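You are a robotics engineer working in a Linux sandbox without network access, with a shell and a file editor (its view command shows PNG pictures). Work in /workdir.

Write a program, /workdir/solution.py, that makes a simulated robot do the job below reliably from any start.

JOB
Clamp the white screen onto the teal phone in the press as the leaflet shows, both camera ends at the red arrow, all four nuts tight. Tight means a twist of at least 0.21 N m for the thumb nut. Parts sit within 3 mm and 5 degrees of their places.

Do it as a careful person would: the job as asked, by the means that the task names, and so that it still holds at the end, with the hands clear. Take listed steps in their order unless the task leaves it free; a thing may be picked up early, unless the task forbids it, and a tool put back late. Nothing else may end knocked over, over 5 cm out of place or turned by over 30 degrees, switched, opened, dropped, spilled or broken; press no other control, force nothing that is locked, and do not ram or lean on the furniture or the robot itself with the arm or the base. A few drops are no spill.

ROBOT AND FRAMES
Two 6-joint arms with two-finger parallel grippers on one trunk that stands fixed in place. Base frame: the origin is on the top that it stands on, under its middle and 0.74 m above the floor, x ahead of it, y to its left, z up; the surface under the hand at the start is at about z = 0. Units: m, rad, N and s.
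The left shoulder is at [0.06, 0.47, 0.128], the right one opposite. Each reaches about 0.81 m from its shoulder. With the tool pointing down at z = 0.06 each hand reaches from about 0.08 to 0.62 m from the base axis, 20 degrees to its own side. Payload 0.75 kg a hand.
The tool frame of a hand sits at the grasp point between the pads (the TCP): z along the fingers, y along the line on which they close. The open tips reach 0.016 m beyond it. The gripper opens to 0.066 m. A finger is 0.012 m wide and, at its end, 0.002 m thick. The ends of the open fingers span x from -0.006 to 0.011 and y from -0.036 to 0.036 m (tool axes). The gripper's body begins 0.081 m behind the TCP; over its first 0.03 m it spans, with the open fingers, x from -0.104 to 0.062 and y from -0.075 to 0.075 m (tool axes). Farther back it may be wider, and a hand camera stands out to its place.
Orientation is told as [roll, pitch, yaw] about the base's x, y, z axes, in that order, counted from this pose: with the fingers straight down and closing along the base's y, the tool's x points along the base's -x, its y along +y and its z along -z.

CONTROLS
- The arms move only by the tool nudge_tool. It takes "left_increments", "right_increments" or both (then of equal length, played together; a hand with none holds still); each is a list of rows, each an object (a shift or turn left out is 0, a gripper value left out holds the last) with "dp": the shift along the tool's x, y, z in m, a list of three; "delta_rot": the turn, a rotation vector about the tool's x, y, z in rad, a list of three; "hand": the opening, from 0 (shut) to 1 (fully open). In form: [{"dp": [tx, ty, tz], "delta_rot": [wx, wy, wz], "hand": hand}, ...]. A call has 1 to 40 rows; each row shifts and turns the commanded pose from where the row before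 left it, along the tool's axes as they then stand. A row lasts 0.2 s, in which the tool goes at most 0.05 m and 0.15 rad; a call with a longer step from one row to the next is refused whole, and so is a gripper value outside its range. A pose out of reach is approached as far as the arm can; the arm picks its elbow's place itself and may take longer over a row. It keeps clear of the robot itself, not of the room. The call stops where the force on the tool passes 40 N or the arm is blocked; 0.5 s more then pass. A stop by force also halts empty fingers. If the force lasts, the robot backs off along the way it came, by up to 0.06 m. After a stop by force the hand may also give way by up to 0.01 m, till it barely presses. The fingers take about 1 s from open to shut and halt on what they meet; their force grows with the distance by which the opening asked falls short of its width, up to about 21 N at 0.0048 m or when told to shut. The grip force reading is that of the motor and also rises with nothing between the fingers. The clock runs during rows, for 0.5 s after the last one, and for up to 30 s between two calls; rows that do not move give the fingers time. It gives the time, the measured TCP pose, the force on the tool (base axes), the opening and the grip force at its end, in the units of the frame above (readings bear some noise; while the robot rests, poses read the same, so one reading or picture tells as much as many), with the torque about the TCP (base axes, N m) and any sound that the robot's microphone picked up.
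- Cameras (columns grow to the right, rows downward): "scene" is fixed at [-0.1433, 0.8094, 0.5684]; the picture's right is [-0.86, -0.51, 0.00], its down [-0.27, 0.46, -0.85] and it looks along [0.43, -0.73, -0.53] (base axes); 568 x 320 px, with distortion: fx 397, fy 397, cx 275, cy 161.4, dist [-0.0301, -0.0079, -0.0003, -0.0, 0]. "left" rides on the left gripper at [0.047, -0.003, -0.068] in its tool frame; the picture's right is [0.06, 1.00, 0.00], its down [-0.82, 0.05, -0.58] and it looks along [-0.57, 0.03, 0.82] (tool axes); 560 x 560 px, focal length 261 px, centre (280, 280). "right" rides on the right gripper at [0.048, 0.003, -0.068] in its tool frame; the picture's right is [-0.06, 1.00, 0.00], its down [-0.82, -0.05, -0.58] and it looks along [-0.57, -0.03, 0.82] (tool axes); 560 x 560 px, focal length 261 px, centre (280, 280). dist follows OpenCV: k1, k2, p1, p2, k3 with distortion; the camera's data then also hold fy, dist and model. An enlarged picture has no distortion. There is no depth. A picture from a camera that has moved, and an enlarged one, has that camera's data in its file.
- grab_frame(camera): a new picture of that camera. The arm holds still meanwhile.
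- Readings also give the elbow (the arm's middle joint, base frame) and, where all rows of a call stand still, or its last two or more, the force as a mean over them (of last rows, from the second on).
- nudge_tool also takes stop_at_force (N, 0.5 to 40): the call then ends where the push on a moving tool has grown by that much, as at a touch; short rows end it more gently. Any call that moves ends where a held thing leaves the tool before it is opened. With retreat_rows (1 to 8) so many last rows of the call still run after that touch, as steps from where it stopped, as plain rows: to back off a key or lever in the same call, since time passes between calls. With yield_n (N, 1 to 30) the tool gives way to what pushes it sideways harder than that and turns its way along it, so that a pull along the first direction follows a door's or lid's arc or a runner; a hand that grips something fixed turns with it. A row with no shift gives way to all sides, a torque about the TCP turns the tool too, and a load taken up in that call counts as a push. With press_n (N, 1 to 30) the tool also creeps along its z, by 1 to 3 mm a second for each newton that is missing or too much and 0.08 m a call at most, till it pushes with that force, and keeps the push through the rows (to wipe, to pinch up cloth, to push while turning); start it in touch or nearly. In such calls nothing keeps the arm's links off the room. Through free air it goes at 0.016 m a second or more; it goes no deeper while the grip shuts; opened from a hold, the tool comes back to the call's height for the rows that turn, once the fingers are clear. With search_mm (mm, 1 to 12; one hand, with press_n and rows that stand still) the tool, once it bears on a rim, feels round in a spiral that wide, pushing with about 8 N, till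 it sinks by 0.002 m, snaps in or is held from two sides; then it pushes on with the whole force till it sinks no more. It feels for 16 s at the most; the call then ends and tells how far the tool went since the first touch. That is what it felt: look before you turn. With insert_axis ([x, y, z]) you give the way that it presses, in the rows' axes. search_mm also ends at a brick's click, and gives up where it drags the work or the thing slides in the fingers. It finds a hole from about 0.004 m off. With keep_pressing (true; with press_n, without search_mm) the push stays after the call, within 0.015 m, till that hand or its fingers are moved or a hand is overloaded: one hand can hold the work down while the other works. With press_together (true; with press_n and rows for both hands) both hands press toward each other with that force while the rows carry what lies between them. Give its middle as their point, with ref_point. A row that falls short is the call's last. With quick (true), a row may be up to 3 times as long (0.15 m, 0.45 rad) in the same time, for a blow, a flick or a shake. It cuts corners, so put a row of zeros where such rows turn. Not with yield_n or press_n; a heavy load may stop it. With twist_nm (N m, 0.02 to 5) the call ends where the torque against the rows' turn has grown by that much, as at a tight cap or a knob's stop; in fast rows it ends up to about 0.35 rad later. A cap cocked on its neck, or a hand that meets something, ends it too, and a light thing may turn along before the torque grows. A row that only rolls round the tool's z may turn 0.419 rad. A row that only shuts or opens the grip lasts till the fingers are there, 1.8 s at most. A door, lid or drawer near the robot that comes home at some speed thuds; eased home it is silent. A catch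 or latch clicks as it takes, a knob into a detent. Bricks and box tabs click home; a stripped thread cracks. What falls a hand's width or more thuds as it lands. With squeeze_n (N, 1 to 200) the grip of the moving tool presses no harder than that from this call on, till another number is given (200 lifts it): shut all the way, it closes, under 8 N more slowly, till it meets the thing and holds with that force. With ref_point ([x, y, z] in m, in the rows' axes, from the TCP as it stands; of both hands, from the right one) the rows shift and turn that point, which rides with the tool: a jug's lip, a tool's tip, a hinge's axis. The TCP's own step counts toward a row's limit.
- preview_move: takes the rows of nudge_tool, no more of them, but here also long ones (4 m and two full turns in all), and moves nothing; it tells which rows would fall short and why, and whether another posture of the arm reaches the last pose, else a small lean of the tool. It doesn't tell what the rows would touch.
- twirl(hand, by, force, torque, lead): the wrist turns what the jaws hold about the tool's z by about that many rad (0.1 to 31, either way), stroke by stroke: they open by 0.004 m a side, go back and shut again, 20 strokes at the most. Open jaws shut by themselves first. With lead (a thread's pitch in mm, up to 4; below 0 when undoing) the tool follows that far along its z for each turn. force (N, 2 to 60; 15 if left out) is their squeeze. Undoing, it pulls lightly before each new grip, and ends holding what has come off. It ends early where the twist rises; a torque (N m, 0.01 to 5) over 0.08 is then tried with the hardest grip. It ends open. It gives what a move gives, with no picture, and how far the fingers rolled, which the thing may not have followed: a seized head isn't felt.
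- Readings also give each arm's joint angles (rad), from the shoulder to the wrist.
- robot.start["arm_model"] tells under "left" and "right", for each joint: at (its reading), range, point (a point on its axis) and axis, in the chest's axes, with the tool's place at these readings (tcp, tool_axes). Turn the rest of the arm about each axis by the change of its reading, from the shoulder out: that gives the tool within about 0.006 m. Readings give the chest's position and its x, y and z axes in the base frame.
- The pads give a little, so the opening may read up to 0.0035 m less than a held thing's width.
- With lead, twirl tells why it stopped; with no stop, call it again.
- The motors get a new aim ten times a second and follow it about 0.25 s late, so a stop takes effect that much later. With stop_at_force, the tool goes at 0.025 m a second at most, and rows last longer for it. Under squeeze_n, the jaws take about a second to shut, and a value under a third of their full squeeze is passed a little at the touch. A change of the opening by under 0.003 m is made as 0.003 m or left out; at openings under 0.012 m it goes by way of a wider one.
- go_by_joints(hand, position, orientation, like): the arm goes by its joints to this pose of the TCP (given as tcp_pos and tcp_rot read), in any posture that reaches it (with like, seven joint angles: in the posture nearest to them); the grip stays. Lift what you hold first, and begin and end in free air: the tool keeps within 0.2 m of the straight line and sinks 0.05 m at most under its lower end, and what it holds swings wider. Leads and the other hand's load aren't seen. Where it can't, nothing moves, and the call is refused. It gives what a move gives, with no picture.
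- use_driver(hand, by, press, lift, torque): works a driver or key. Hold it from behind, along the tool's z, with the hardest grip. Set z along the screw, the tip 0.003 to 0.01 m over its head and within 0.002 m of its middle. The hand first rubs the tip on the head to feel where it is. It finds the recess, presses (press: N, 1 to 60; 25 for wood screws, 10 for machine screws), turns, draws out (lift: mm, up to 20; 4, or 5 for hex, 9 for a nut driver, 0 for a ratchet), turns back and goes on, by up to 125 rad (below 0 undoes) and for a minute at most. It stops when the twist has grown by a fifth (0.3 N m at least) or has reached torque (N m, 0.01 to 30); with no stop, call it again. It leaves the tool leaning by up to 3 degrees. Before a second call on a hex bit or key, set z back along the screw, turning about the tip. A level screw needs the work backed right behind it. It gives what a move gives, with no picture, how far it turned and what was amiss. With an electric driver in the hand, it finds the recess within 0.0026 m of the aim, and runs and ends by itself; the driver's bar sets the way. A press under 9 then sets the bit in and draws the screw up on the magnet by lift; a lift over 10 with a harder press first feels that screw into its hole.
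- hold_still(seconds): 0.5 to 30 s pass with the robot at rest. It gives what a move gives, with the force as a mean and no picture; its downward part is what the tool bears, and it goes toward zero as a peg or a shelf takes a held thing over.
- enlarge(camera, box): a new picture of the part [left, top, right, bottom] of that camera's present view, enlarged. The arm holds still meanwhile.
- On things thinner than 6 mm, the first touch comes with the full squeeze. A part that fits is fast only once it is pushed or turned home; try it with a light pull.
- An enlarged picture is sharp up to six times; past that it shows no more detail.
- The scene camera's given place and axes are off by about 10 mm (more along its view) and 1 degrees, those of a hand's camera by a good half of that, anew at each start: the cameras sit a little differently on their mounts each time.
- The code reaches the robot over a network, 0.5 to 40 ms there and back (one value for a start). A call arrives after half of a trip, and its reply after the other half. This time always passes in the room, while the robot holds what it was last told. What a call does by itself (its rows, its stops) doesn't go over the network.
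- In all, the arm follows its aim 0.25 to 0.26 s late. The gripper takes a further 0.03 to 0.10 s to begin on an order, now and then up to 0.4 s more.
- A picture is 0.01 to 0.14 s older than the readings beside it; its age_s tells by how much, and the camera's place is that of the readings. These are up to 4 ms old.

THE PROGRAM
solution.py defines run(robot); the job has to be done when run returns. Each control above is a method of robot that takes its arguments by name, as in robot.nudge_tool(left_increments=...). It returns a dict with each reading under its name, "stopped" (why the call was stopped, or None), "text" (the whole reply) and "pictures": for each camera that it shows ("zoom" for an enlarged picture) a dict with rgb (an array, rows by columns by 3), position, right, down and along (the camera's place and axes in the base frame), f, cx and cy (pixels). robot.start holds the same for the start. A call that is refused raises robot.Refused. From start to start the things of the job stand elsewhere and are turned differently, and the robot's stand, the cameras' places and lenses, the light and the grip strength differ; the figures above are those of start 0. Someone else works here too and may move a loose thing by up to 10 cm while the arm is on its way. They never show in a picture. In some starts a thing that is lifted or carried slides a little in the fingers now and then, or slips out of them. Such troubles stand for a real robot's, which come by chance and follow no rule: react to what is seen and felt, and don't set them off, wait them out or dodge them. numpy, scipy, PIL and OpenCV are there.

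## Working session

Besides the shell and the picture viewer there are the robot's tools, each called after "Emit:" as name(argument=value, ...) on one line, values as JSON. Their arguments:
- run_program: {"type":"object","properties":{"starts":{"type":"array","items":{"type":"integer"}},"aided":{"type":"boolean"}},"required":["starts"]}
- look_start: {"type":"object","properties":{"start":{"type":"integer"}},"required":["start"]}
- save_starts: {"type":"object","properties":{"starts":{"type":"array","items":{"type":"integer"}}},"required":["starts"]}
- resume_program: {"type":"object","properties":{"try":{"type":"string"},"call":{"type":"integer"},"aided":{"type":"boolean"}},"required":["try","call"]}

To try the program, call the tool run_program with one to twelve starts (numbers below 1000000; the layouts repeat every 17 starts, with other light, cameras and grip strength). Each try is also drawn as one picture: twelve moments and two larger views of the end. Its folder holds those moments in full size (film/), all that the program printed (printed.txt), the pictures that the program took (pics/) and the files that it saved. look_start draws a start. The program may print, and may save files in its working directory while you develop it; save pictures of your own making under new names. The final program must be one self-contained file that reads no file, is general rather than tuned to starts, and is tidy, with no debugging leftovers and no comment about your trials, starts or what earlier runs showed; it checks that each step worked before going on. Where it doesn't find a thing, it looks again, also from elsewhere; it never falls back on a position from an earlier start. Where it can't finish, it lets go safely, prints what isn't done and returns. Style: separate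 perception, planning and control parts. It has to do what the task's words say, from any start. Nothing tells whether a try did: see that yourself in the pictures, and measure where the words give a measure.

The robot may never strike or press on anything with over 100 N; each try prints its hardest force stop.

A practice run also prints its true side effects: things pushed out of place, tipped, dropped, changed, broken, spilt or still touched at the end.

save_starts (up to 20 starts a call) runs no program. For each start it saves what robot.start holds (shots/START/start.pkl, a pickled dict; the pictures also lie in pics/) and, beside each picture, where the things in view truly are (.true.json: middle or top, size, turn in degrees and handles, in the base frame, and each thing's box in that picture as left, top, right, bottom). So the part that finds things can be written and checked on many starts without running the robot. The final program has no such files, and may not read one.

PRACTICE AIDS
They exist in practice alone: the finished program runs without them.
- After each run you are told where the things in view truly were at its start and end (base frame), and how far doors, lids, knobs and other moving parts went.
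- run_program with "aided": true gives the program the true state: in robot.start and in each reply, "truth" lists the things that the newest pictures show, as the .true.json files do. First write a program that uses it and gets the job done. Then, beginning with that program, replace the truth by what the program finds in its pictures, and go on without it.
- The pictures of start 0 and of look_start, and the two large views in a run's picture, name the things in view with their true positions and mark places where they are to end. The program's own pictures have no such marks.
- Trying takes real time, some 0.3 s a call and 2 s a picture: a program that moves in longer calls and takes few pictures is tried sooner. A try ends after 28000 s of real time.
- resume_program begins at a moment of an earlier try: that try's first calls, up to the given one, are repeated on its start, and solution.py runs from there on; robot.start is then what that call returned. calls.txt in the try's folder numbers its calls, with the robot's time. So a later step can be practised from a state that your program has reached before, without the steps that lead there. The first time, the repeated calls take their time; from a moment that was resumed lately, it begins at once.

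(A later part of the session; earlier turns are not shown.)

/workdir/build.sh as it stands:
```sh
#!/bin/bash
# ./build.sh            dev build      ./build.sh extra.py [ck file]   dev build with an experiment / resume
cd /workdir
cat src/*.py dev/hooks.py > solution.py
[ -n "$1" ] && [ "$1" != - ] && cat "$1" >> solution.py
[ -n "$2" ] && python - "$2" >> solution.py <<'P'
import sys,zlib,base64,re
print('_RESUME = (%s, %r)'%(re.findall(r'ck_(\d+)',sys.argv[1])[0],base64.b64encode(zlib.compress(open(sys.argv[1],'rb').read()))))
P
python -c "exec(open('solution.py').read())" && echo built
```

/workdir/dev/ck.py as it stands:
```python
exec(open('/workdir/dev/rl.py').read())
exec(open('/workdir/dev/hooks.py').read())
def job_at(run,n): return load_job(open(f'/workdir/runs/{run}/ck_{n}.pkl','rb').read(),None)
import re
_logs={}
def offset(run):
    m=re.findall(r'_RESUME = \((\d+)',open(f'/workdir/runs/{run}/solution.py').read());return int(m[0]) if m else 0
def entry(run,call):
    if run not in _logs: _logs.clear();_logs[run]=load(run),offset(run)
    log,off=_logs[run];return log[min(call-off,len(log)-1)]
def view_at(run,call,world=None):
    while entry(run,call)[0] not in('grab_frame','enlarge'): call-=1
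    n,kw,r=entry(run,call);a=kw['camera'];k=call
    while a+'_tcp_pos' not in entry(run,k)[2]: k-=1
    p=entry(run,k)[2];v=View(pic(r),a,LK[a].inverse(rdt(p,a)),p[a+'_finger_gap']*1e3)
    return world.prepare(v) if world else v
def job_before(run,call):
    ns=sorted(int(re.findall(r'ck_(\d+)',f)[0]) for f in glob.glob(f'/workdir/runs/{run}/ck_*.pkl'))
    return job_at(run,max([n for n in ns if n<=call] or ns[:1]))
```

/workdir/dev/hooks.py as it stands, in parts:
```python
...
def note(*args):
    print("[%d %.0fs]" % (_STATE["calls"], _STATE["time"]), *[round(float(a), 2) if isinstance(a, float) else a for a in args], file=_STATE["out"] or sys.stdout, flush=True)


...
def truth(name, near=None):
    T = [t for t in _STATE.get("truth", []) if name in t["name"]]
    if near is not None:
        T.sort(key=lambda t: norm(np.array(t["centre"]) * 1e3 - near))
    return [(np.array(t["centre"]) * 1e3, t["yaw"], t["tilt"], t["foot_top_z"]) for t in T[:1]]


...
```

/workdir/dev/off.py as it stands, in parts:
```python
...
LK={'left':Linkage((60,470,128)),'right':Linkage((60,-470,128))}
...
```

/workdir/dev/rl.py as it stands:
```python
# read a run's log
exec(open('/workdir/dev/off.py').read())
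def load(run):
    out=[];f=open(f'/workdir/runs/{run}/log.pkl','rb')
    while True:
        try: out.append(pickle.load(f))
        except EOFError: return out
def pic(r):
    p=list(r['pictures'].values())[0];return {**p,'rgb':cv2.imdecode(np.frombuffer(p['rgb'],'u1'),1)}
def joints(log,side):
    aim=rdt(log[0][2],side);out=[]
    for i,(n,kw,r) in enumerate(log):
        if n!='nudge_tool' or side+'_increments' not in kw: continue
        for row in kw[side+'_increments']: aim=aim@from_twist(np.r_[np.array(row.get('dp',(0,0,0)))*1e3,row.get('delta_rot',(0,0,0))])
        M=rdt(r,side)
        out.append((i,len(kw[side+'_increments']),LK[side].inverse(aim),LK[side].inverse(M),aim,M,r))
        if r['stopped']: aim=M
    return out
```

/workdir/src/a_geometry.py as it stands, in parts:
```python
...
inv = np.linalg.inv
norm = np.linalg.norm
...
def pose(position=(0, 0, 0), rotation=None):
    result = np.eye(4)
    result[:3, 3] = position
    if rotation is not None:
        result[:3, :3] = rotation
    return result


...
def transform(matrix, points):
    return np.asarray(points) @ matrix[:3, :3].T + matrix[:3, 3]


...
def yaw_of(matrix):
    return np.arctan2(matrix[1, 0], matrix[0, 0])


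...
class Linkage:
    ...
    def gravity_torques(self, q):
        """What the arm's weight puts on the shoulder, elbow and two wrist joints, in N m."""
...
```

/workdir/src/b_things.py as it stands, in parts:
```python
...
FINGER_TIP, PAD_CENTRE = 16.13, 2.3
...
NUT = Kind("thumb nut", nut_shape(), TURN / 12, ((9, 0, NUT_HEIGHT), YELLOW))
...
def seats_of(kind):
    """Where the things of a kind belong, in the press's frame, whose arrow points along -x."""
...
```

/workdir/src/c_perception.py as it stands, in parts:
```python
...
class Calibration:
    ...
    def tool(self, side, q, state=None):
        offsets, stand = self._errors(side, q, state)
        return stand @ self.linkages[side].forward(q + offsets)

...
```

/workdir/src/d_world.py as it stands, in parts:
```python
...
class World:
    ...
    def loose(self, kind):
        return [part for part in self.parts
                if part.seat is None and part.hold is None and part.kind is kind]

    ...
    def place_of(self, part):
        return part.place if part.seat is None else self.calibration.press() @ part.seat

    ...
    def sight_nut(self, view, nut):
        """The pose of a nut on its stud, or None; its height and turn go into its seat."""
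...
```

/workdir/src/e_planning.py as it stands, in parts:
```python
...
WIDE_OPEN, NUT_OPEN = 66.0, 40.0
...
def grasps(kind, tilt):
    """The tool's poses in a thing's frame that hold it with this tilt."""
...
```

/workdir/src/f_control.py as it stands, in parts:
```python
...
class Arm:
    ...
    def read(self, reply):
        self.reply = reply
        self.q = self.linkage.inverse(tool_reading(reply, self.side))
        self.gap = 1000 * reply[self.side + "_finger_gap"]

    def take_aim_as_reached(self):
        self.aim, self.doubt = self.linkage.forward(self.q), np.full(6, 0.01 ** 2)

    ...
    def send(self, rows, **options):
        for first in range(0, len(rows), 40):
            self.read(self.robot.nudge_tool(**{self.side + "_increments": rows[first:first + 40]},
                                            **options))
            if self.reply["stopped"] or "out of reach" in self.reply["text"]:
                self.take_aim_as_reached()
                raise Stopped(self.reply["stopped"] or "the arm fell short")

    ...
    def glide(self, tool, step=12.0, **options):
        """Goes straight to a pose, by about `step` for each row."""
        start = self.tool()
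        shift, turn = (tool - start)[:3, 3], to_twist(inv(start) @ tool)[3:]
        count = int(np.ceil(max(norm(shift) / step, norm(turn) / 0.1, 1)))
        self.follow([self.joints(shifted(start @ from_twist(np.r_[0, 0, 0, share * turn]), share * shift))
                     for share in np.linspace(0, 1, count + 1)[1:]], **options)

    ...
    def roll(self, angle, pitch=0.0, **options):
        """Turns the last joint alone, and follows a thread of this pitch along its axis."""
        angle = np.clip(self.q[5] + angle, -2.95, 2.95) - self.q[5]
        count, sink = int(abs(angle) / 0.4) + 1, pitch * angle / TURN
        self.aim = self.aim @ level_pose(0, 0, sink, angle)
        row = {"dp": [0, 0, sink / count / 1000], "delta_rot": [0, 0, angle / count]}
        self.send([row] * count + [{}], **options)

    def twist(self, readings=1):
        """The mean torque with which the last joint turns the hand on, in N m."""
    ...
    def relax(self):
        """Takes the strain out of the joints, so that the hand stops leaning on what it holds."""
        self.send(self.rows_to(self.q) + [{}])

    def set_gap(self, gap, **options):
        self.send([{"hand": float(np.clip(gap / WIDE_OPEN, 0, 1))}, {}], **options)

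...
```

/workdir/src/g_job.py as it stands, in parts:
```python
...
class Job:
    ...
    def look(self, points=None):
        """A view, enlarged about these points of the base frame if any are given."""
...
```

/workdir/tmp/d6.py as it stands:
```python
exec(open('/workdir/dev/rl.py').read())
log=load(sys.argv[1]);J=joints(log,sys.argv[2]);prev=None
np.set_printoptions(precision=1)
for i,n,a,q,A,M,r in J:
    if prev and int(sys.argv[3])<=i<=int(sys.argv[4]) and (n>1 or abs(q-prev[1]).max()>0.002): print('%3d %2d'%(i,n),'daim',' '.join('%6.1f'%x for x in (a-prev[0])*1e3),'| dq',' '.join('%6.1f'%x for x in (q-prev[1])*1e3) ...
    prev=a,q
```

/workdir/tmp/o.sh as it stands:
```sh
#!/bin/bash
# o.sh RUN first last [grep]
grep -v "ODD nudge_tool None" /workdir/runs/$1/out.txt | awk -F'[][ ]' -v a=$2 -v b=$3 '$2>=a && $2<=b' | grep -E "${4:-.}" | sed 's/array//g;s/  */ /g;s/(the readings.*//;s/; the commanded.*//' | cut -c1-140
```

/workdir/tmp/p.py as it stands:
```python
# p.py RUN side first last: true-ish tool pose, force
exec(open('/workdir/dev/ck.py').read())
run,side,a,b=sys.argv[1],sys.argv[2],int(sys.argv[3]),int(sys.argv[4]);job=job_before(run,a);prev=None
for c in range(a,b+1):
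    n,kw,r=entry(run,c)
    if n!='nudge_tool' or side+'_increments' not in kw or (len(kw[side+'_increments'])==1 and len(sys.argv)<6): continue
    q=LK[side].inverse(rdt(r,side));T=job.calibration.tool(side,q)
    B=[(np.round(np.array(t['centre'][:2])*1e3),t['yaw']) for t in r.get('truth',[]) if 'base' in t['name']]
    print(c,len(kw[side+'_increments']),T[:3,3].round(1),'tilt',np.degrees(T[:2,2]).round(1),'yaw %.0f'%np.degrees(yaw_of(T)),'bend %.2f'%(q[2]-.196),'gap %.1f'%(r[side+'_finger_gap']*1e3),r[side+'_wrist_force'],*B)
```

```bash
cd /workdir; python tmp/d6.py 023_start9 right 566 589 | sed 's/  */ /g'; python tmp/p.py 023_start16 right 750 880 | sed 's/array//;s/  */ /g' | awk 'NR%3==1 || NR>28'
```

```text
567 6 daim 9.2 120.7 85.4 -18.8 -172.2 -109.1 | dq 7.7 93.4 82.3 -12.9 -170.8 -99.2 | lead 1.2 9.1 8.0 -25.6 -4.9 8.0 | [-2. -4.4 -4.9] [2.5, -0.1, 5.4]
568 1 daim 0.0 0.0 0.0 0.0 0.0 0.0 | dq 0.4 0.4 2.4 0.4 -0.9 0.2 | lead 0.7 8.6 5.6 -26.0 -4.0 7.8 | [-1.2 -4.4 -4.2] [2.6, -1.0, 5.6]
570 2 daim 0.0 0.0 0.0 0.0 0.0 0.0 | dq -0.6 3.7 0.2 0.3 -0.7 -3.8 | lead 1.3 4.9 5.4 -26.3 -3.3 11.6 | [-1. -4.2 -3. ] [-2.4, -0.3, 2.0]
571 5 daim -8.1 47.5 29.8 -5.8 -78.6 -8.3 | dq -4.3 43.2 26.6 -6.7 -74.6 -10.8 | lead -2.5 9.2 8.6 -25.4 -7.4 14.1 | [-1.9 -5.3 -4.9] [2.4, -0.8, 5.1]
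572 2 daim 0.0 0.0 0.0 0.0 0.0 0.0 | dq -0.4 1.1 2.5 2.7 -4.7 -2.3 | lead -2.1 8.1 6.2 -28.1 -2.7 16.4 | [-1.7 -5.5 -4. ] [3.8, 1.1, 9.2]
573 7 daim 4.9 -172.5 -119.3 3.1 253.1 -1.5 | dq 0.3 -141.0 -98.8 -5.4 240.5 7.6 | lead 2.5 -23.5 -14.4 -19.6 9.9 7.3 | [ 4. -1.8 11.1] [-0.1, -0.7, -9.5]
576 23 daim 1067.2 647.9 -893.5 17.2 298.8 -1396.0 | dq 1071.1 613.4 -917.9 -5.5 310.4 -1384.0 | lead -1.5 10.8 11.9 3.1 -3.2 -4.8 | [-0.6 -2.8 -8.8] [2.0, 5.0, 5.3]
577 1 daim 0.0 0.0 0.0 0.0 0.0 0.0 | dq 0.5 -0.3 2.2 -0.9 -1.6 0.6 | lead -1.9 11.1 9.7 4.1 -1.5 -5.4 | [-0.5 -2.6 -8.3] [1.4, 2.8, 5.5]
579 1 daim 0.0 0.0 0.0 0.0 0.0 0.0 | dq -0.6 2.1 -1.9 0.5 1.7 -0.7 | lead -1.4 9.0 11.6 3.5 -3.3 -4.7 | [-0.7 -2.6 -7.8] [0.3, 2.3, 4.2]
581 3 daim 23.7 7.8 -22.4 13.1 -9.5 29.4 | dq 23.4 10.4 -12.6 7.1 -2.8 21.1 | lead -1.1 6.5 1.8 9.5 -10.0 3.6 | [-1. 1.6 -3.8] [-3.0, -18.1, -2.0]
584 1 daim 0.0 0.0 0.0 0.0 0.0 0.0 | dq 0.4 0.1 0.1 -0.5 -2.2 0.5 | lead -0.9 5.6 2.9 8.2 -7.9 5.0 | [-1. 0.9 -3.7] [-2.4, -14.9, 0.4]
586 3 daim -33.0 -51.0 45.2 5.0 -12.9 -32.9 | dq -28.7 -6.8 28.4 7.6 -10.3 -20.3 | lead -5.2 -38.6 19.7 5.6 -10.5 -7.5 | [ 1.1 -1.7 13.8] [5.3, 21.7, 0.4]
587 2 daim 7.1 0.4 17.7 -6.7 -25.0 -1.4 | dq 2.4 -3.0 14.0 -4.8 -19.6 -9.4 | lead -0.5 -35.2 23.4 3.7 -16.0 0.4 | [-0.8 -1.2 10.9] [1.0, 2.7, 0.0]
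588 5 daim 0.2 -6.6 -122.9 -3.8 137.2 -0.6 | dq -1.3 -9.8 -96.3 1.3 129.2 6.1 | lead 1.1 -31.9 -3.1 -1.3 -8.0 -6.2 | [ 0.4 2.5 17. ] [-0.9, -1.3, -8.9]
589 35 daim -12.0 -579.5 1005.4 7.7 -416.6 -14.6 | dq -10.6 -630.3 992.2 10.7 -411.9 -6.9 | lead -0.3 18.8 10.1 -4.3 -12.8 -13.8 | [ 0.5 -1.8 -8.7] [2.2, 1.6, 5.9]
751 2 [309.2 -48. 70.2] tilt [0. 0.2] yaw -21 bend 1.15 gap 40.5 [3.8, 5.7, 2.4] (([398., 0.]), -2.0)
754 2 [309.8 -48.3 69.8] tilt [0.1 0.3] yaw -27 bend 1.15 gap 25.1 [2.4, 2.7, -0.7] (([398., 0.]), -2.0)
757 2 [309.7 -48.3 69.7] tilt [0.2 0.2] yaw -47 bend 1.15 gap 25.1 [-1.4, -3.5, -0.8] (([398., 0.]), -2.0)
760 2 [309.6 -48.4 69.6] tilt [0.1 0.2] yaw -69 bend 1.15 gap 25.1 [-0.3, -1.1, 0.1] (([398., 0.]), -2.0)
763 2 [309.4 -48.4 69.5] tilt [0.1 0.2] yaw -91 bend 1.15 gap 25.1 [0.3, -1.4, -0.1] (([398., 0.]), -2.0)
766 2 [309.4 -48.3 69.5] tilt [0.2 0.2] yaw -114 bend 1.15 gap 25.1 [1.9, 1.6, 0.6] (([398., 0.]), -2.0)
769 2 [309.3 -48.3 69.5] tilt [0.2 0.2] yaw -136 bend 1.15 gap 25.1 [1.8, 1.8, -0.1] (([398., 0.]), -2.0)
772 2 [309.2 -48.1 69.4] tilt [0.2 0.1] yaw -158 bend 1.15 gap 25.1 [0.4, -0.3, -0.1] (([398., 0.]), -2.0)
775 2 [309.2 -47.9 69.4] tilt [0.2 0.2] yaw 179 bend 1.15 gap 25.1 [6.8, 9.9, 5.4] (([398., 0.]), -2.0)
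784 2 [308.9 -48.2 69.3] tilt [0.1 0.2] yaw 164 bend 1.15 gap 25.1 [-2.1, -3.5, -0.8] (([398., 0.]), -2.0)
788 2 [308.8 -48.2 69.3] tilt [0.1 0. ] yaw 162 bend 1.15 gap 25.1 [0.9, 0.8, 0.2] (([398., 0.]), -2.0)
792 2 [308.7 -48. 69.2] tilt [0.2 0.1] yaw 161 bend 1.15 gap 25.4 [1.2, 2.1, 0.6] (([398., 0.]), -2.0)
796 2 [308.6 -48.1 69.3] tilt [0.1 0.2] yaw 160 bend 1.15 gap 25.4 [4.7, 8.1, 6.0] (([398., 0.]), -2.0)
800 2 [308.5 -48.1 69.3] tilt [0. 0.2] yaw 158 bend 1.15 gap 25.4 [-2.0, -3.4, 0.2] (([398., 0.]), -2.0)
804 2 [308.1 -47.6 69.3] tilt [0.1 0.2] yaw 157 bend 1.15 gap 25.4 [1.7, 3.0, 1.3] (([398., 0.]), -2.0)
808 2 [307.9 -47.5 69.4] tilt [0.1 0.2] yaw 155 bend 1.15 gap 25.7 [-2.9, -4.2, -0.7] (([398., 0.]), -2.0)
812 2 [307.8 -47.6 69.4] tilt [0. 0.2] yaw 154 bend 1.15 gap 25.7 [-3.5, -5.4, 0.7] (([398., 0.]), -2.0)
816 2 [307.4 -47.4 69.4] tilt [-0. 0.2] yaw 152 bend 1.15 gap 25.9 [-4.0, -6.6, -0.2] (([398., 0.]), -2.0)
820 2 [307.2 -47.2 69.3] tilt [-0.1 0.3] yaw 151 bend 1.15 gap 25.9 [-0.8, -1.5, -0.2] (([398., 0.]), -2.0)
824 2 [306.9 -46.9 69.4] tilt [0.1 0.1] yaw 149 bend 1.15 gap 25.9 [-1.2, 0.3, 0.3] (([398., 0.]), -2.0)
828 2 [306.9 -46.9 69.4] tilt [-0.2 0.3] yaw 148 bend 1.15 gap 26.2 [-2.8, -4.4, -0.1] (([398., 0.]), -2.0)
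832 2 [306.8 -46.6 69.5] tilt [-0.1 0.3] yaw 146 bend 1.15 gap 26.2 [-2.5, -1.8, 0.7] (([398., 0.]), -2.0)
836 2 [306.6 -46.4 69.5] tilt [-0.1 0.2] yaw 145 bend 1.15 gap 26.2 [0.9, 4.1, 0.2] (([398., 0.]), -2.0)
840 2 [306.2 -46. 69.3] tilt [-0.1 0.3] yaw 143 bend 1.15 gap 26.2 [1.3, 4.7, 0.2] (([398., 0.]), -2.0)
844 2 [305.9 -45.5 69.3] tilt [-0.1 0.5] yaw 141 bend 1.15 gap 25.9 [-0.8, 1.9, 0.6] (([398., 0.]), -2.0)
848 2 [305.5 -44.5 69. ] tilt [-0.1 0.7] yaw 138 bend 1.15 gap 25.4 [2.4, 7.1, 0.3] (([398., 0.]), -2.0)
849 2 [303.7 -42.2 70.2] tilt [-0.2 1. ] yaw 133 bend 1.15 gap 22.7 [-0.2, 8.5, 0.1] (([398., 0.]), -2.0)
850 2 [303.4 -40.9 70.3] tilt [-0.2 1.3] yaw 127 bend 1.14 gap 21.6 [-3.6, 3.9, -0.5] (([398., 0.]), -2.0)
854 2 [302.7 -39.7 70.8] tilt [-0.3 1.3] yaw 126 bend 1.14 gap 20.8 [2.4, 13.1, 0.3] (([398., 0.]), -2.0)
858 2 [302.7 -39.4 70.8] tilt [-0.2 1.5] yaw 125 bend 1.14 gap 20.5 [3.4, 14.2, -0.5] (([398., 0.]), -2.0)
862 2 [302.8 -39.3 70.9] tilt [-0.1 1.5] yaw 123 bend 1.14 gap 20.5 [1.5, 11.8, 0.2] (([398., 0.]), -2.0)
866 2 [302.7 -38.8 70.7] tilt [-0.2 1.6] yaw 121 bend 1.14 gap 20.5 [2.8, 14.8, 0.0] (([398., 0.]), -2.0)
870 2 [302.3 -36.4 71.6] tilt [-0.1 2.3] yaw 119 bend 1.14 gap 13.8 [3.6, 20.6, 0.1] (([398., 0.]), -2.0)
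874 2 [302.1 -35.8 72.5] tilt [-0. 2.4] yaw 119 bend 1.14 gap 11.3 [-3.3, -4.3, -4.0] (([398., -1.]), -2.0)
875 2 [302. -35.8 72.8] tilt [-0.1 2.4] yaw 119 bend 1.14 gap 40.2 [-3.1, -5.0, -3.0] (([398., -1.]), -2.0)
876 9 [288.7 -38. 72.6] tilt [-1.7 1.1] yaw -70 bend 1.15 gap 35.1 [-13.2, -13.0, 5.8] (([412., 17.]), -10.0)
```

```bash
cd /workdir; cat > tmp/fr.py <<'E'
exec(open('/workdir/dev/rl.py').read())
import gc
for run in sys.argv[1:]:
    log=[];f=open(f'/workdir/runs/{run}/log.pkl','rb')
    while True:
        try: n,kw,r=pickle.load(f);r['pictures']={};log.append((n,kw,r))
        except EOFError: break
    for side in ('left','right'):
        J=[j for j in joints(log,side) if j[2] is not None and j[3] is not None]
        out=[]
        for k,gi in ((0,None),(1,0),(2,1),(3,2),(4,3),(5,None)):
            ev=[]
            for a,b in zip(J,J[1:]):
                dq=b[3][k]-a[3][k]
                if b[6]['stopped']: ev.append(None);continue
                if b[1]>1 and b[1]<9 and .02<abs(dq)<.35 and b[6][side+'_finger_gap']>.03 and b[5][2,3]>40:
                    ev.append((np.sign(dq),(b[2]-b[3])[k],abs(LK[side].gravity_torques(b[3])[gi]) if gi is not None else 0,b[0]))
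            D=np.array([((a[1]-b[1])*a[0]/2,(a[2]+b[2])/2) for a,b in zip(ev,ev[1:]) if a and b and a[0]!=b[0] and b[3]-a[3]<12]).reshape(-1,2)
            if len(D)<6: out.append('j%d -'%(k+1));continue
            s='j%d n%d %.1f+-%.1f'%(k+1,len(D),np.median(D[:,0])*1e3,1.48e3*np.median(abs(D[:,0]-np.median(D[:,0]))))
            if k in(1,2):
                o=np.argsort(D[:,1]);s+=' ['+' '.join('%.1f:%.0f'%(np.median(D[p,1]),1e3*np.median(D[p,0])) for p in np.array_split(o,3))+']'
            out.append(s)
        print(run[4:],side[0],' | '.join(out))
E
python tmp/fr.py 023_start{3,8,9,12,16}; tmp/o.sh 023_start16 891 1400 "twist 0.[2-9]|checkpoint|nut z 4[89]" | cut -c1-60 | head -60
```

```text
start3 l j1 - | j2 - | j3 n17 5.1+-3.2 [3.7:7 3.9:4 4.1:5] | j4 - | j5 n20 3.4+-2.4 | j6 -
start3 r j1 - | j2 - | j3 n11 6.6+-2.1 [3.6:7 3.9:8 4.0:2] | j4 - | j5 n11 3.0+-2.4 | j6 n6 6.5+-1.1
start8 l j1 - | j2 n10 16.4+-3.7 [4.5:11 5.6:17 8.0:19] | j3 n12 5.9+-3.1 [3.4:5 3.6:7 3.8:6] | j4 - | j5 n13 2.8+-2.6 | j6 -
start8 r j1 - | j2 - | j3 - | j4 - | j5 - | j6 -
start9 l j1 - | j2 n11 17.7+-5.9 [4.1:14 6.4:18 8.1:24] | j3 n25 7.8+-3.5 [3.6:8 3.8:9 4.0:7] | j4 - | j5 n26 4.8+-3.0 | j6 -
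start9 r j1 - | j2 n12 18.4+-2.8 [4.7:17 6.7:18 8.1:22] | j3 n9 6.9+-2.4 [3.4:8 3.5:1 3.8:7] | j4 - | j5 n9 1.9+-2.9 | j6 n9 6.2+-2.2
start12 l j1 - | j2 n17 17.5+-5.2 [5.5:13 7.8:19 9.1:16] | j3 n21 7.2+-5.6 [3.5:7 3.8:7 3.9:6] | j4 - | j5 n24 3.8+-3.7 | j6 -
start12 r j1 - | j2 - | j3 - | j4 - | j5 - | j6 -
start16 l j1 - | j2 n7 15.2+-4.6 [3.1:11 5.9:17 8.2:17] | j3 n28 8.2+-3.2 [3.5:8 4.0:8 4.1:10] | j4 - | j5 n29 4.6+-1.8 | j6 n9 4.1+-4.0
start16 r j1 - | j2 - | j3 n8 7.2+-4.7 [4.0:8 4.1:4 4.1:7] | j4 - | j5 n8 2.6+-3.4 | j6 -
[900 1295s] nut z 48.94 [-0.5 0.47 2.59] [(([187., 88., 8.])
[904 1299s] nut z 48.88 [-0.5 0.18 0.97] [(([187., 88., 8.])
[934 1329s] twist 0.20 idle 0.06 q6 -0.500 gap 26.2 [(([187.
[938 1332s] twist 0.21 idle 0.06 q6 -0.476 gap 26.5 [(([187.
[946 1340s] twist 0.21 idle 0.06 q6 -0.425 gap 26.5 [(([187.
[950 1344s] twist 0.21 idle 0.06 q6 -0.400 gap 26.7 [(([187.
[954 1348s] twist 0.20 idle 0.06 q6 -0.373 gap 26.7 [(([187.
[966 1359s] twist 0.20 idle 0.06 q6 -0.297 gap 26.7 [(([187.
[1015 1406s] twist 0.21 idle 0.06 q6 0.080 gap 24.8 [(([187.
[1019 1410s] twist 0.22 idle 0.06 q6 0.106 gap 24.8 [(([187.
[1023 1414s] twist 0.23 idle 0.06 q6 0.132 gap 24.6 [(([187.
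[1027 1417s] twist 0.23 idle 0.06 q6 0.154 gap 24.6 [(([187.
[1031 1421s] twist 0.25 idle 0.06 q6 0.177 gap 24.8 [(([187.
[1036 1426s] nut z 48.99 [-4.24 -6.07 2.3 ] [(([187., 88., 8
[1040 1430s] nut z 48.92 [0.56 0.75 4.59] [(([187., 88., 8.]
[1044 1434s] nut z 49.00 [-0.86 0.38 -1.18] [(([187., 88., 8
[1060 1452s] twist 0.23 idle 0.06 q6 -0.487 gap 25.1 [(([187
[1064 1456s] twist 0.27 idle 0.06 q6 -0.464 gap 25.4 [(([187
[1068 1460s] twist 0.23 idle 0.06 q6 -0.436 gap 25.4 [(([187
[1072 1464s] twist 0.21 idle 0.06 q6 -0.410 gap 25.7 [(([187
[1084 1476s] twist 0.27 idle 0.06 q6 -0.341 gap 25.9 [(([187
[1088 1480s] twist 0.22 idle 0.06 q6 -0.314 gap 26.2 [(([187
[1096 1488s] twist 0.25 idle 0.06 q6 -0.266 gap 26.5 [(([187
[1100 1492s] twist 0.22 idle 0.06 q6 -0.236 gap 26.5 [(([187
[1104 1496s] twist 0.20 idle 0.06 q6 -0.209 gap 26.7 [(([187
[1108 1500s] twist 0.21 idle 0.06 q6 -0.186 gap 26.7 [(([187
[1112 1504s] twist 0.20 idle 0.06 q6 -0.162 gap 26.7 [(([187
[1136 1527s] twist 0.20 idle 0.06 q6 0.178 gap 24.8 [(([187.
[1144 1534s] twist 0.26 idle 0.06 q6 0.228 gap 24.6 [(([187.
[1148 1538s] twist 0.27 idle 0.06 q6 0.248 gap 24.6 [(([187.
[1152 1542s] twist 0.27 idle 0.06 q6 0.278 gap 24.6 [(([187.
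[1156 1546s] twist 0.26 idle 0.06 q6 0.300 gap 24.6 [(([187.
[1160 1549s] twist 0.30 idle 0.06 q6 0.323 gap 24.6 [(([187.
[1242 1685s] nut z 49.28 [ 0.12 -0.49 -0.3 ] [(([336., 78., 
[1278 1724s] twist 0.20 idle 0.06 q6 0.600 gap 25.1 [(([336.
[1282 1728s] twist 0.22 idle 0.06 q6 0.629 gap 25.4 [(([336.
[1286 1732s] twist 0.20 idle 0.06 q6 0.649 gap 25.4 [(([336.
[1294 1739s] twist 0.24 idle 0.06 q6 0.698 gap 25.4 [(([336.
[1306 1751s] twist 0.21 idle 0.06 q6 0.774 gap 25.9 [(([336.
[1314 1759s] twist 0.22 idle 0.06 q6 0.823 gap 26.2 [(([336.
[1322 1766s] twist 0.22 idle 0.06 q6 0.876 gap 26.2 [(([336.
[1334 1778s] twist 0.21 idle 0.06 q6 0.949 gap 26.7 [(([336.
[1367 1811s] nut z 49.01 [ 2.96 4.87 -0.57] [(([336., 78., 5
[1371 1816s] nut z 48.97 [-0.63 -1.7 1.65] [(([336., 78., 57
[1375 1819s] nut z 48.97 [ 0.65 0.94 -1.95] [(([336., 78., 5
[1379 1823s] nut z 49.23 [ 0.23 -1.17 1.3 ] [(([336., 78., 5
[1387 1832s] twist 0.24 idle 0.06 q6 -0.858 gap 25.1 [(([336
[1391 1836s] twist 0.31 idle 0.06 q6 -0.836 gap 25.4 [(([336
[1397 1843s] checkpoint
```

```bash
cd /workdir; ls runs/023_start16/ck_*| tr '\n' ' '; python - <<'E'
exec(open('/workdir/dev/ck.py').read())
for run in ('023_start3','023_start9','023_start12','023_start16','022_start5'):
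    f=open(f'/workdir/runs/{run}/log.pkl','rb');o={}
    while True:
        try: n,kw,r=pickle.load(f)
        except EOFError: break
        if kw.get('squeeze_n'):
            s='left' if 'left_increments' in kw else 'right';o.setdefault((s,kw['squeeze_n']),[]).append(r[s+'_gripper_force'])
    print(run,{k:round(np.median(v),1) for k,v in o.items()})
E
cat > dev/n2.py <<'E'


def _setup(job, side, ck_nut=None):
    arm = job.arm = job.arms[side]
    arm.read(arm.robot.start); arm.take_aim_as_reached()
    job.parked.discard(side)
    world = job.world
    nut = world.loose(NUT)[0]
    press = job.calibration.press()
    nut.seat = min(seats_of(NUT), key=lambda s: norm((press @ s - arm.tool())[:2, 3]))
    nut.hold = None
    return arm, nut


def _nutyaw(job, nut):
    place = job.world.sight_nut(job.look(transform(job.world.place_of(nut), NUT.outline)), nut)
    return place


def _grip(job, nut, dx, dz, start=-0.5):
    arm = job.arm
    arm.set_gap(NUT_OPEN)
    arm.roll(start - arm.q[5])
    for k in range(6):
        place = _nutyaw(job, nut)
        target = min((place @ g @ pose((-dx, 0, -dz)) for g in grasps(NUT, 0)), key=lambda t: abs(arm.joints(t)[5] - start))
        miss = (inv(target) @ arm.tool())[:3, 3]
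        if abs(miss[0]) < 0.8 and abs(miss[1]) < 1.5 and abs(miss[2]) < 1.0:
            break
        arm.glide(target, 4.0); arm.relax()
    arm.roll(arm.joints(target)[5] - arm.q[5])
    local = (inv(arm.tool()) @ place)[:3, 3]
    arm.set_gap(0, squeeze_n=200)
    note("GRIP nut x %.1f y %.1f tips %.1f" % (local[0], local[1], local[2] - FINGER_TIP), "yaw %.1f" % (np.degrees(yaw_of(place)) % 30), "gap %.1f" % arm.gap, "looks", k + 1)


def _end(job, nut, what):
    arm = job.arm
    arm.relax(); arm.set_gap(NUT_OPEN)
    place = _nutyaw(job, nut)
    arm.robot.grab_frame(camera="scene"); arm.send([{}])
    note("END", what, "yaw %.1f" % (np.degrees(yaw_of(place)) % 30), "x %.1f" % (inv(arm.tool()) @ place)[0, 3], truth("nut", place[:3, 3]))


def _steps(arm, steps, n=1):
    out = []
    for s in steps:
        arm.roll(s)
        out.append("%.3f/%.2f/%.1f" % (arm.q[5], arm.twist(n), arm.gap))
    note(" ".join(out))


def _main(job):
    arm, nut = _setup(job, "right")
    _grip(job, nut, 0, 0, -1.7)
    for k in range(40):
        arm.roll(0.1)
        if arm.twist() > 0.15 and arm.twist(3) > 0.15:
            break
    _end(job, nut, "snug")
    for dx, dz, steps in ((2, -1.5, [0.04] * 14), (4, -1.5, [0.04] * 14), (2, -1.5, [0.2] * 3), (0, 0, [0.2] * 3), (2, -1.5, [0.6]), (2, 0, [0.1] * 6)):
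        _grip(job, nut, dx, dz)
        _steps(arm, steps)
        _end(job, nut, (dx, dz, steps[0]))
        if steps[0] == 0.1:
            break
        _grip(job, nut, 2, -1.5)
        _steps(arm, [-0.3, -0.25])
        _end(job, nut, "undone")
    _grip(job, nut, 2, -1.5)
    for k in range(30):
        arm.roll(0.015)
        if arm.twist(2) > 0.24:
            break
    for k in range(3):
        _steps(arm, [-0.005] * 10, 3)
        _steps(arm, [0.005] * 10, 3)
    arm.relax(); arm.set_gap(NUT_OPEN)
    _steps(arm, [0.02] * 2 + [-0.005] * 8, 3)
    _steps(arm, [0.005] * 8, 3)
E
./build.sh dev/n2.py runs/023_start16/ck_667.pkl; (timeout 3000 bash -c 'while true; do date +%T; ps -eo pcpu,rss,args --sort=-pcpu | head -4 | cut -c1-120; sleep 60; done' > tmp/mon.txt 2>&1 &) 
```

```text
runs/023_start16/ck_129.pkl runs/023_start16/ck_1397.pkl runs/023_start16/ck_168.pkl runs/023_start16/ck_233.pkl runs/023_start16/ck_263.pkl runs/023_start16/ck_296.pkl runs/023_start16/ck_448.pkl runs/023_start16/ck_478.pkl runs/023_start16/ck_509.pkl runs/023_start16/ck_541.pkl runs/023_start16/ck_573.pkl runs/023_start16/ck_60.pkl runs/023_start16/ck_603.pkl runs/023_start16/ck_635.pkl runs/023_start16/ck_667.pkl runs/023_start16/ck_93.pkl 023_start3 {('right', 200): np.float64(23.0), ('left', 12): np.float64(11.0), ('left', 200): np.float64(23.2), ('right', 11): np.float64(11.2)}
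023_start9 {('right', 200): np.float64(33.0), ('left', 12): np.float64(9.9), ('right', 11): np.float64(9.2), ('left', 200): np.float64(33.0)}
023_start12 {('left', 200): np.float64(32.9), ('right', 200): np.float64(33.0), ('left', 12): np.float64(9.7), ('right', 11): np.float64(9.4), ('left', 11): np.float64(9.2)}
023_start16 {('right', 200): np.float64(21.0), ('left', 200): np.float64(20.9), ('left', 12): np.float64(12.0), ('right', 12): np.float64(12.2), ('right', 11): np.float64(9.8), ('left', 11): np.float64(9.7)}
022_start5 {('right', 200): np.float64(33.0), ('right', 11): np.float64(9.3), ('left', 200): np.float64(33.0), ('left', 11): np.float64(9.2)}
built
```

Emit:
resume_program(try="023_start16", call=750, aided=true)

```text
start 16: the program ran to its end; ended at 1619 s after 611 calls; force stops 0; side effects: none; picture: runs/024_start16/film.png
truly, at the start (base frame, m): press base middle [0.398, 0.0, 0.028], turned -2.0 degrees; silicone pad middle [0.252, 0.345, 0.013], turned -98.0 degrees; teal phone body middle [0.273, 0.494, 0.014], turned -98.0 degrees; screen bezel middle [0.339, 0.333, 0.012], turned -98.0 degrees; white touch screen middle [0.36, 0.481, 0.012], turned -98.0 degrees; yellow cushion middle [0.426, 0.32, 0.014], turned -98.0 degrees; corner block middle [0.336, 0.103, 0.012], turned -42.0 degrees; spacer sleeve middle [0.132, -0.268, 0.011], turned 81.0 degrees; corner block middle [0.337, -0.228, 0.012], turned 103.0 degrees; spacer sleeve middle [0.219, 0.207, 0.011], turned 8.0 degrees; corner block middle [0.274, 0.156, 0.012], turned 2.0 degrees; spacer sleeve middle [0.335, -0.145, 0.011], turned 178.0 degrees; corner block middle [0.169, 0.025, 0.012], turned -87.0 degrees; spacer sleeve middle [0.107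, -0.126, 0.011], turned -142.0 degrees; pressure plate middle [0.441, -0.25, 0.02], turned -87.0 degrees; thumb nut middle [0.187, 0.088, 0.008], turned 163.0 degrees
truly, at the end (base frame, m): press base middle [0.398, 0.0, 0.028], turned -2.0 degrees; silicone pad middle [0.398, 0.0, 0.02], turned -2.0 degrees; screen bezel middle [0.398, -0.001, 0.029], turned -2.0 degrees; white touch screen middle [0.398, 0.0, 0.031], turned -2.0 degrees; yellow cushion middle [0.398, 0.0, 0.036], turned 178.0 degrees; corner block middle [0.457, 0.023, 0.024], turned -2.0 degrees; spacer sleeve middle [0.314, 0.049, 0.029], turned 5.0 degrees; corner block middle [0.34, 0.028, 0.024], turned 88.0 degrees; spacer sleeve middle [0.311, -0.043, 0.029], turned 169.0 degrees; pressure plate middle [0.398, -0.001, 0.059], turned 178.0 degrees; thumb nut middle [0.187, 0.088, 0.008], turned 163.0 degrees; thumb nut middle [0.281, -0.144, 0.008], turned 74.0 degrees; thumb nut middle [0.31, -0.043, 0.057], turned -89.0 degrees; thumb nut middle [0.28, -0.263, 0.008], turned 165.0 degrees; phone parts rest middle [0.346, 0.407, 0.006], turned -98.0 degrees; press leaflet middle [0.63, 0.083, 0.133], turned -90.0 degrees
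```

```bash
cd /workdir; sed 's/array//g;s/  */ /g' runs/024_start16/out.txt | cut -c1-330; tail -12 tmp/mon.txt; pkill -f "ps -eo pcpu" 
```

```text
[677 1142s] GRIP nut x 0.2 y 0.2 tips 3.1 yaw 23.3 gap 25.4 looks 2
[719 1178s] END snug yaw 9.9 x 1.6 [(([310., -43., 57.]), -79.0, 0, [0.049, 0.064])]
[729 1186s] GRIP nut x 2.4 y -1.2 tips 1.0 yaw 9.9 gap 26.2 looks 2
[743 1199s] -0.400/-0.04/25.9 -0.362/0.04/25.4 -0.330/0.07/25.1 -0.307/0.27/25.1 -0.267/0.32/25.1 -0.227/0.36/25.1 -0.195/0.47/25.4 -0.156/0.35/25.4 -0.117/0.47/25.7 -0.076/0.45/25.9 -0.041/0.43/26.2 0.007/0.41/26.5 0.046/0.40/26.7 0.081/0.45/26.7
[749 1203s] END (2, -1.5, 0.04) yaw 1.5 x -1.4 [(([310., -43., 57.]), -88.0, 0, [0.049, 0.064])]
[771 1220s] GRIP nut x 2.4 y 0.4 tips 1.7 yaw 1.4 gap 26.2 looks 5
[773 1222s] -0.587/-0.19/27.0 -0.847/-0.01/25.9
[779 1226s] END undone yaw 1.5 x 3.7 [(([310., -43., 57.]), -88.0, 0, [0.049, 0.064])]
[807 1247s] GRIP nut x 2.6 y -0.4 tips 1.3 yaw 1.6 gap 26.2 looks 6
[821 1260s] -0.263/0.00/25.9 -0.221/0.01/25.4 -0.192/0.12/25.4 -0.163/0.33/25.4 -0.125/0.37/25.4 -0.092/0.41/25.7 -0.043/0.34/25.9 -0.010/0.39/26.2 0.029/0.32/26.5 0.073/0.26/26.7 0.122/0.24/27.0 0.156/0.26/27.0 0.199/0.24/27.0 0.240/0.24/27.0
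[827 1264s] END (4, -1.5, 0.04) yaw 0.5 x 1.9 [(([310., -43., 57.]), -89.0, 0, [0.049, 0.064])]
[841 1275s] GRIP nut x 1.6 y -0.4 tips 2.4 yaw 0.6 gap 26.2 looks 3
[843 1277s] -0.571/-0.18/27.0 -0.830/-0.06/25.9
[849 1281s] END undone yaw 0.8 x 1.4 [(([310., -43., 57.]), -88.0, 0, [0.049, 0.064])]
[855 1286s] GRIP nut x 0.6 y -1.0 tips 2.7 yaw 0.7 gap 25.9 looks 1
[858 1289s] -0.101/0.39/25.4 0.096/0.38/26.7 0.301/0.30/26.5
[864 1293s] END (2, -1.5, 0.2) yaw 0.3 x -4.5 [(([310., -43., 57.]), -89.0, 0, [0.049, 0.064])]
[874 1301s] GRIP nut x 2.4 y 0.3 tips 2.5 yaw 0.4 gap 26.2 looks 2
[876 1303s] -0.570/-0.16/27.0 -0.827/0.02/25.9
[882 1307s] END undone yaw 0.6 x 3.7 [(([310., -43., 57.]), -89.0, 0, [0.049, 0.064])]
[896 1318s] GRIP nut x -0.7 y -0.1 tips 3.1 yaw 0.7 gap 25.9 looks 3
[899 1320s] -0.111/0.35/25.4 0.084/0.39/26.7 0.298/0.23/26.5
[905 1324s] END (0, 0, 0.2) yaw 0.4 x -4.4 [(([310., -43., 57.]), -89.0, 0, [0.049, 0.064])]
[927 1341s] GRIP nut x 1.4 y 0.4 tips 2.2 yaw 0.3 gap 26.2 looks 5
[929 1343s] -0.564/-0.19/27.0 -0.828/-0.03/25.9
[935 1347s] END undone yaw 0.3 x 0.2 [(([310., -43., 57.]), -89.0, 0, [0.049, 0.064])]
[949 1358s] GRIP nut x 1.4 y 0.0 tips 2.8 yaw 0.5 gap 26.2 looks 3
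[950 1359s] 0.306/0.18/27.0
[956 1363s] END (2, -1.5, 0.6) yaw 0.5 x -0.2 [(([310., -43., 57.]), -89.0, 0, [0.049, 0.064])]
[984 1385s] GRIP nut x 2.4 y -0.0 tips 2.3 yaw 0.7 gap 26.2 looks 6
[986 1387s] -0.574/-0.16/27.0 -0.838/0.05/25.9
[992 1391s] END undone yaw 0.7 x 2.0 [(([310., -43., 57.]), -88.0, 0, [0.049, 0.064])]
[998 1396s] GRIP nut x 1.4 y -1.4 tips 2.6 yaw 0.7 gap 26.2 looks 1
[1004 1401s] -0.189/0.14/25.1 -0.110/0.41/25.4 -0.003/0.34/26.2 0.089/0.40/26.7 0.191/0.35/27.0 0.304/0.20/26.5
[1010 1405s] END (2, 0, 0.1) yaw 29.9 x -4.7 [(([310., -43., 57.]), -89.0, 0, [0.049, 0.064])]
[1020 1414s] GRIP nut x 2.6 y 0.1 tips 2.4 yaw 29.7 gap 26.2 looks 2
[1072 1456s] -0.122/0.20/25.4 -0.121/0.10/25.4 -0.121/0.09/25.4 -0.121/0.01/25.4 -0.121/-0.10/25.4 -0.124/-0.07/25.4 -0.126/-0.08/25.4 -0.135/-0.15/25.4 -0.138/-0.08/25.4 -0.144/-0.16/25.4
[1102 1480s] -0.147/0.01/25.4 -0.147/0.01/25.4 -0.147/0.12/25.4 -0.147/0.11/25.4 -0.141/0.16/25.4 -0.139/0.16/25.4 -0.137/0.20/25.4 -0.132/0.28/25.4 -0.127/0.20/25.4 -0.124/0.21/25.4
[1132 1503s] -0.124/0.18/25.4 -0.124/0.13/25.4 -0.124/0.09/25.4 -0.124/0.02/25.4 -0.125/-0.08/25.4 -0.127/-0.09/25.4 -0.128/-0.11/25.4 -0.137/-0.15/25.4 -0.140/-0.10/25.4 -0.145/-0.14/25.4
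[1162 1527s] -0.149/0.00/25.4 -0.149/0.01/25.4 -0.149/0.11/25.4 -0.146/0.10/25.4 -0.146/0.20/25.4 -0.143/0.17/25.4 -0.141/0.21/25.4 -0.134/0.26/25.4 -0.130/0.19/25.4 -0.125/0.27/25.4
[1192 1551s] -0.118/0.13/25.4 -0.118/0.11/25.4 -0.118/-0.00/25.4 -0.120/0.03/25.4 -0.121/-0.11/25.4 -0.124/-0.06/25.4 -0.129/-0.15/25.4 -0.134/-0.09/25.4 -0.139/-0.14/25.4 -0.143/-0.13/25.4
[1222 1575s] -0.145/-0.06/25.4 -0.145/-0.01/25.4 -0.145/0.13/25.4 -0.145/0.10/25.4 -0.144/0.20/25.4 -0.142/0.20/25.4 -0.140/0.21/25.4 -0.132/0.26/25.4 -0.127/0.21/25.4 -0.125/0.18/25.4
[1254 1600s] -0.111/0.03/40.2 -0.087/0.02/40.2 -0.088/0.01/40.2 -0.094/-0.01/40.2 -0.095/-0.01/40.2 -0.104/-0.02/40.2 -0.110/-0.01/40.2 -0.110/-0.02/40.2 -0.118/0.01/40.2 -0.125/0.01/40.2
[1278 1619s] -0.125/-0.02/40.2 -0.117/0.02/40.2 -0.117/0.01/40.2 -0.113/0.02/40.2 -0.106/0.04/40.2 -0.102/0.02/40.2 -0.096/0.01/40.2 -0.090/0.03/40.2
[1278 1619s] end; real 1065 s, cpu 17 s
10:28:23
%CPU   RSS COMMAND
 0.9     0 [kswapd0]
10:29:23
%CPU   RSS COMMAND
 0.9     0 [kswapd0]
 0.5 14424 /process_api --firecracker-init --addr 0.0.0.0:2024 --max-ws-buffer-size 32768 --block-local-connections --lo
```

```bash
cd /workdir && wc -l src/*.py && cat build.sh && cat dev/ed.py && ls runs | tail -20
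```

```text
   160 src/a_geometry.py
   388 src/b_things.py
   397 src/c_perception.py
   249 src/d_world.py
   339 src/e_planning.py
   163 src/f_control.py
   594 src/g_job.py
  2290 total
#!/bin/bash
# ./build.sh            dev build      ./build.sh extra.py [ck file]   dev build with an experiment / resume
cd /workdir
cat src/*.py dev/hooks.py > solution.py
[ -n "$1" ] && [ "$1" != - ] && cat "$1" >> solution.py
[ -n "$2" ] && python - "$2" >> solution.py <<'P'
import sys,zlib,base64,re
print('_RESUME = (%s, %r)'%(re.findall(r'ck_(\d+)',sys.argv[1])[0],base64.b64encode(zlib.compress(open(sys.argv[1],'rb').read()))))
P
python -c "exec(open('solution.py').read())" && echo built
def sub(path, old, new, n=1):
    s=open(path).read(); assert s.count(old)>=1,(path,old); open(path,'w').write(s.replace(old,new,n))
def between(path,a,b,new):
    s=open(path).read(); i=s.index(a); j=s.index(b,i); open(path,'w').write(s[:i]+new+s[j:])
A,B,P,W,L,C,J=['/workdir/src/'+n+'.py' for n in ('a_geometry','b_things','c_perception','d_world','e_planning','f_control','g_job')]
017_start5
017_start9
018_start5
019_start5
020_start5
021_start5
022_start5
023_start0
023_start10
023_start11
023_start12
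023_start13
023_start16
023_start2
023_start3
023_start4
023_start6
023_start8
023_start9
024_start16
```

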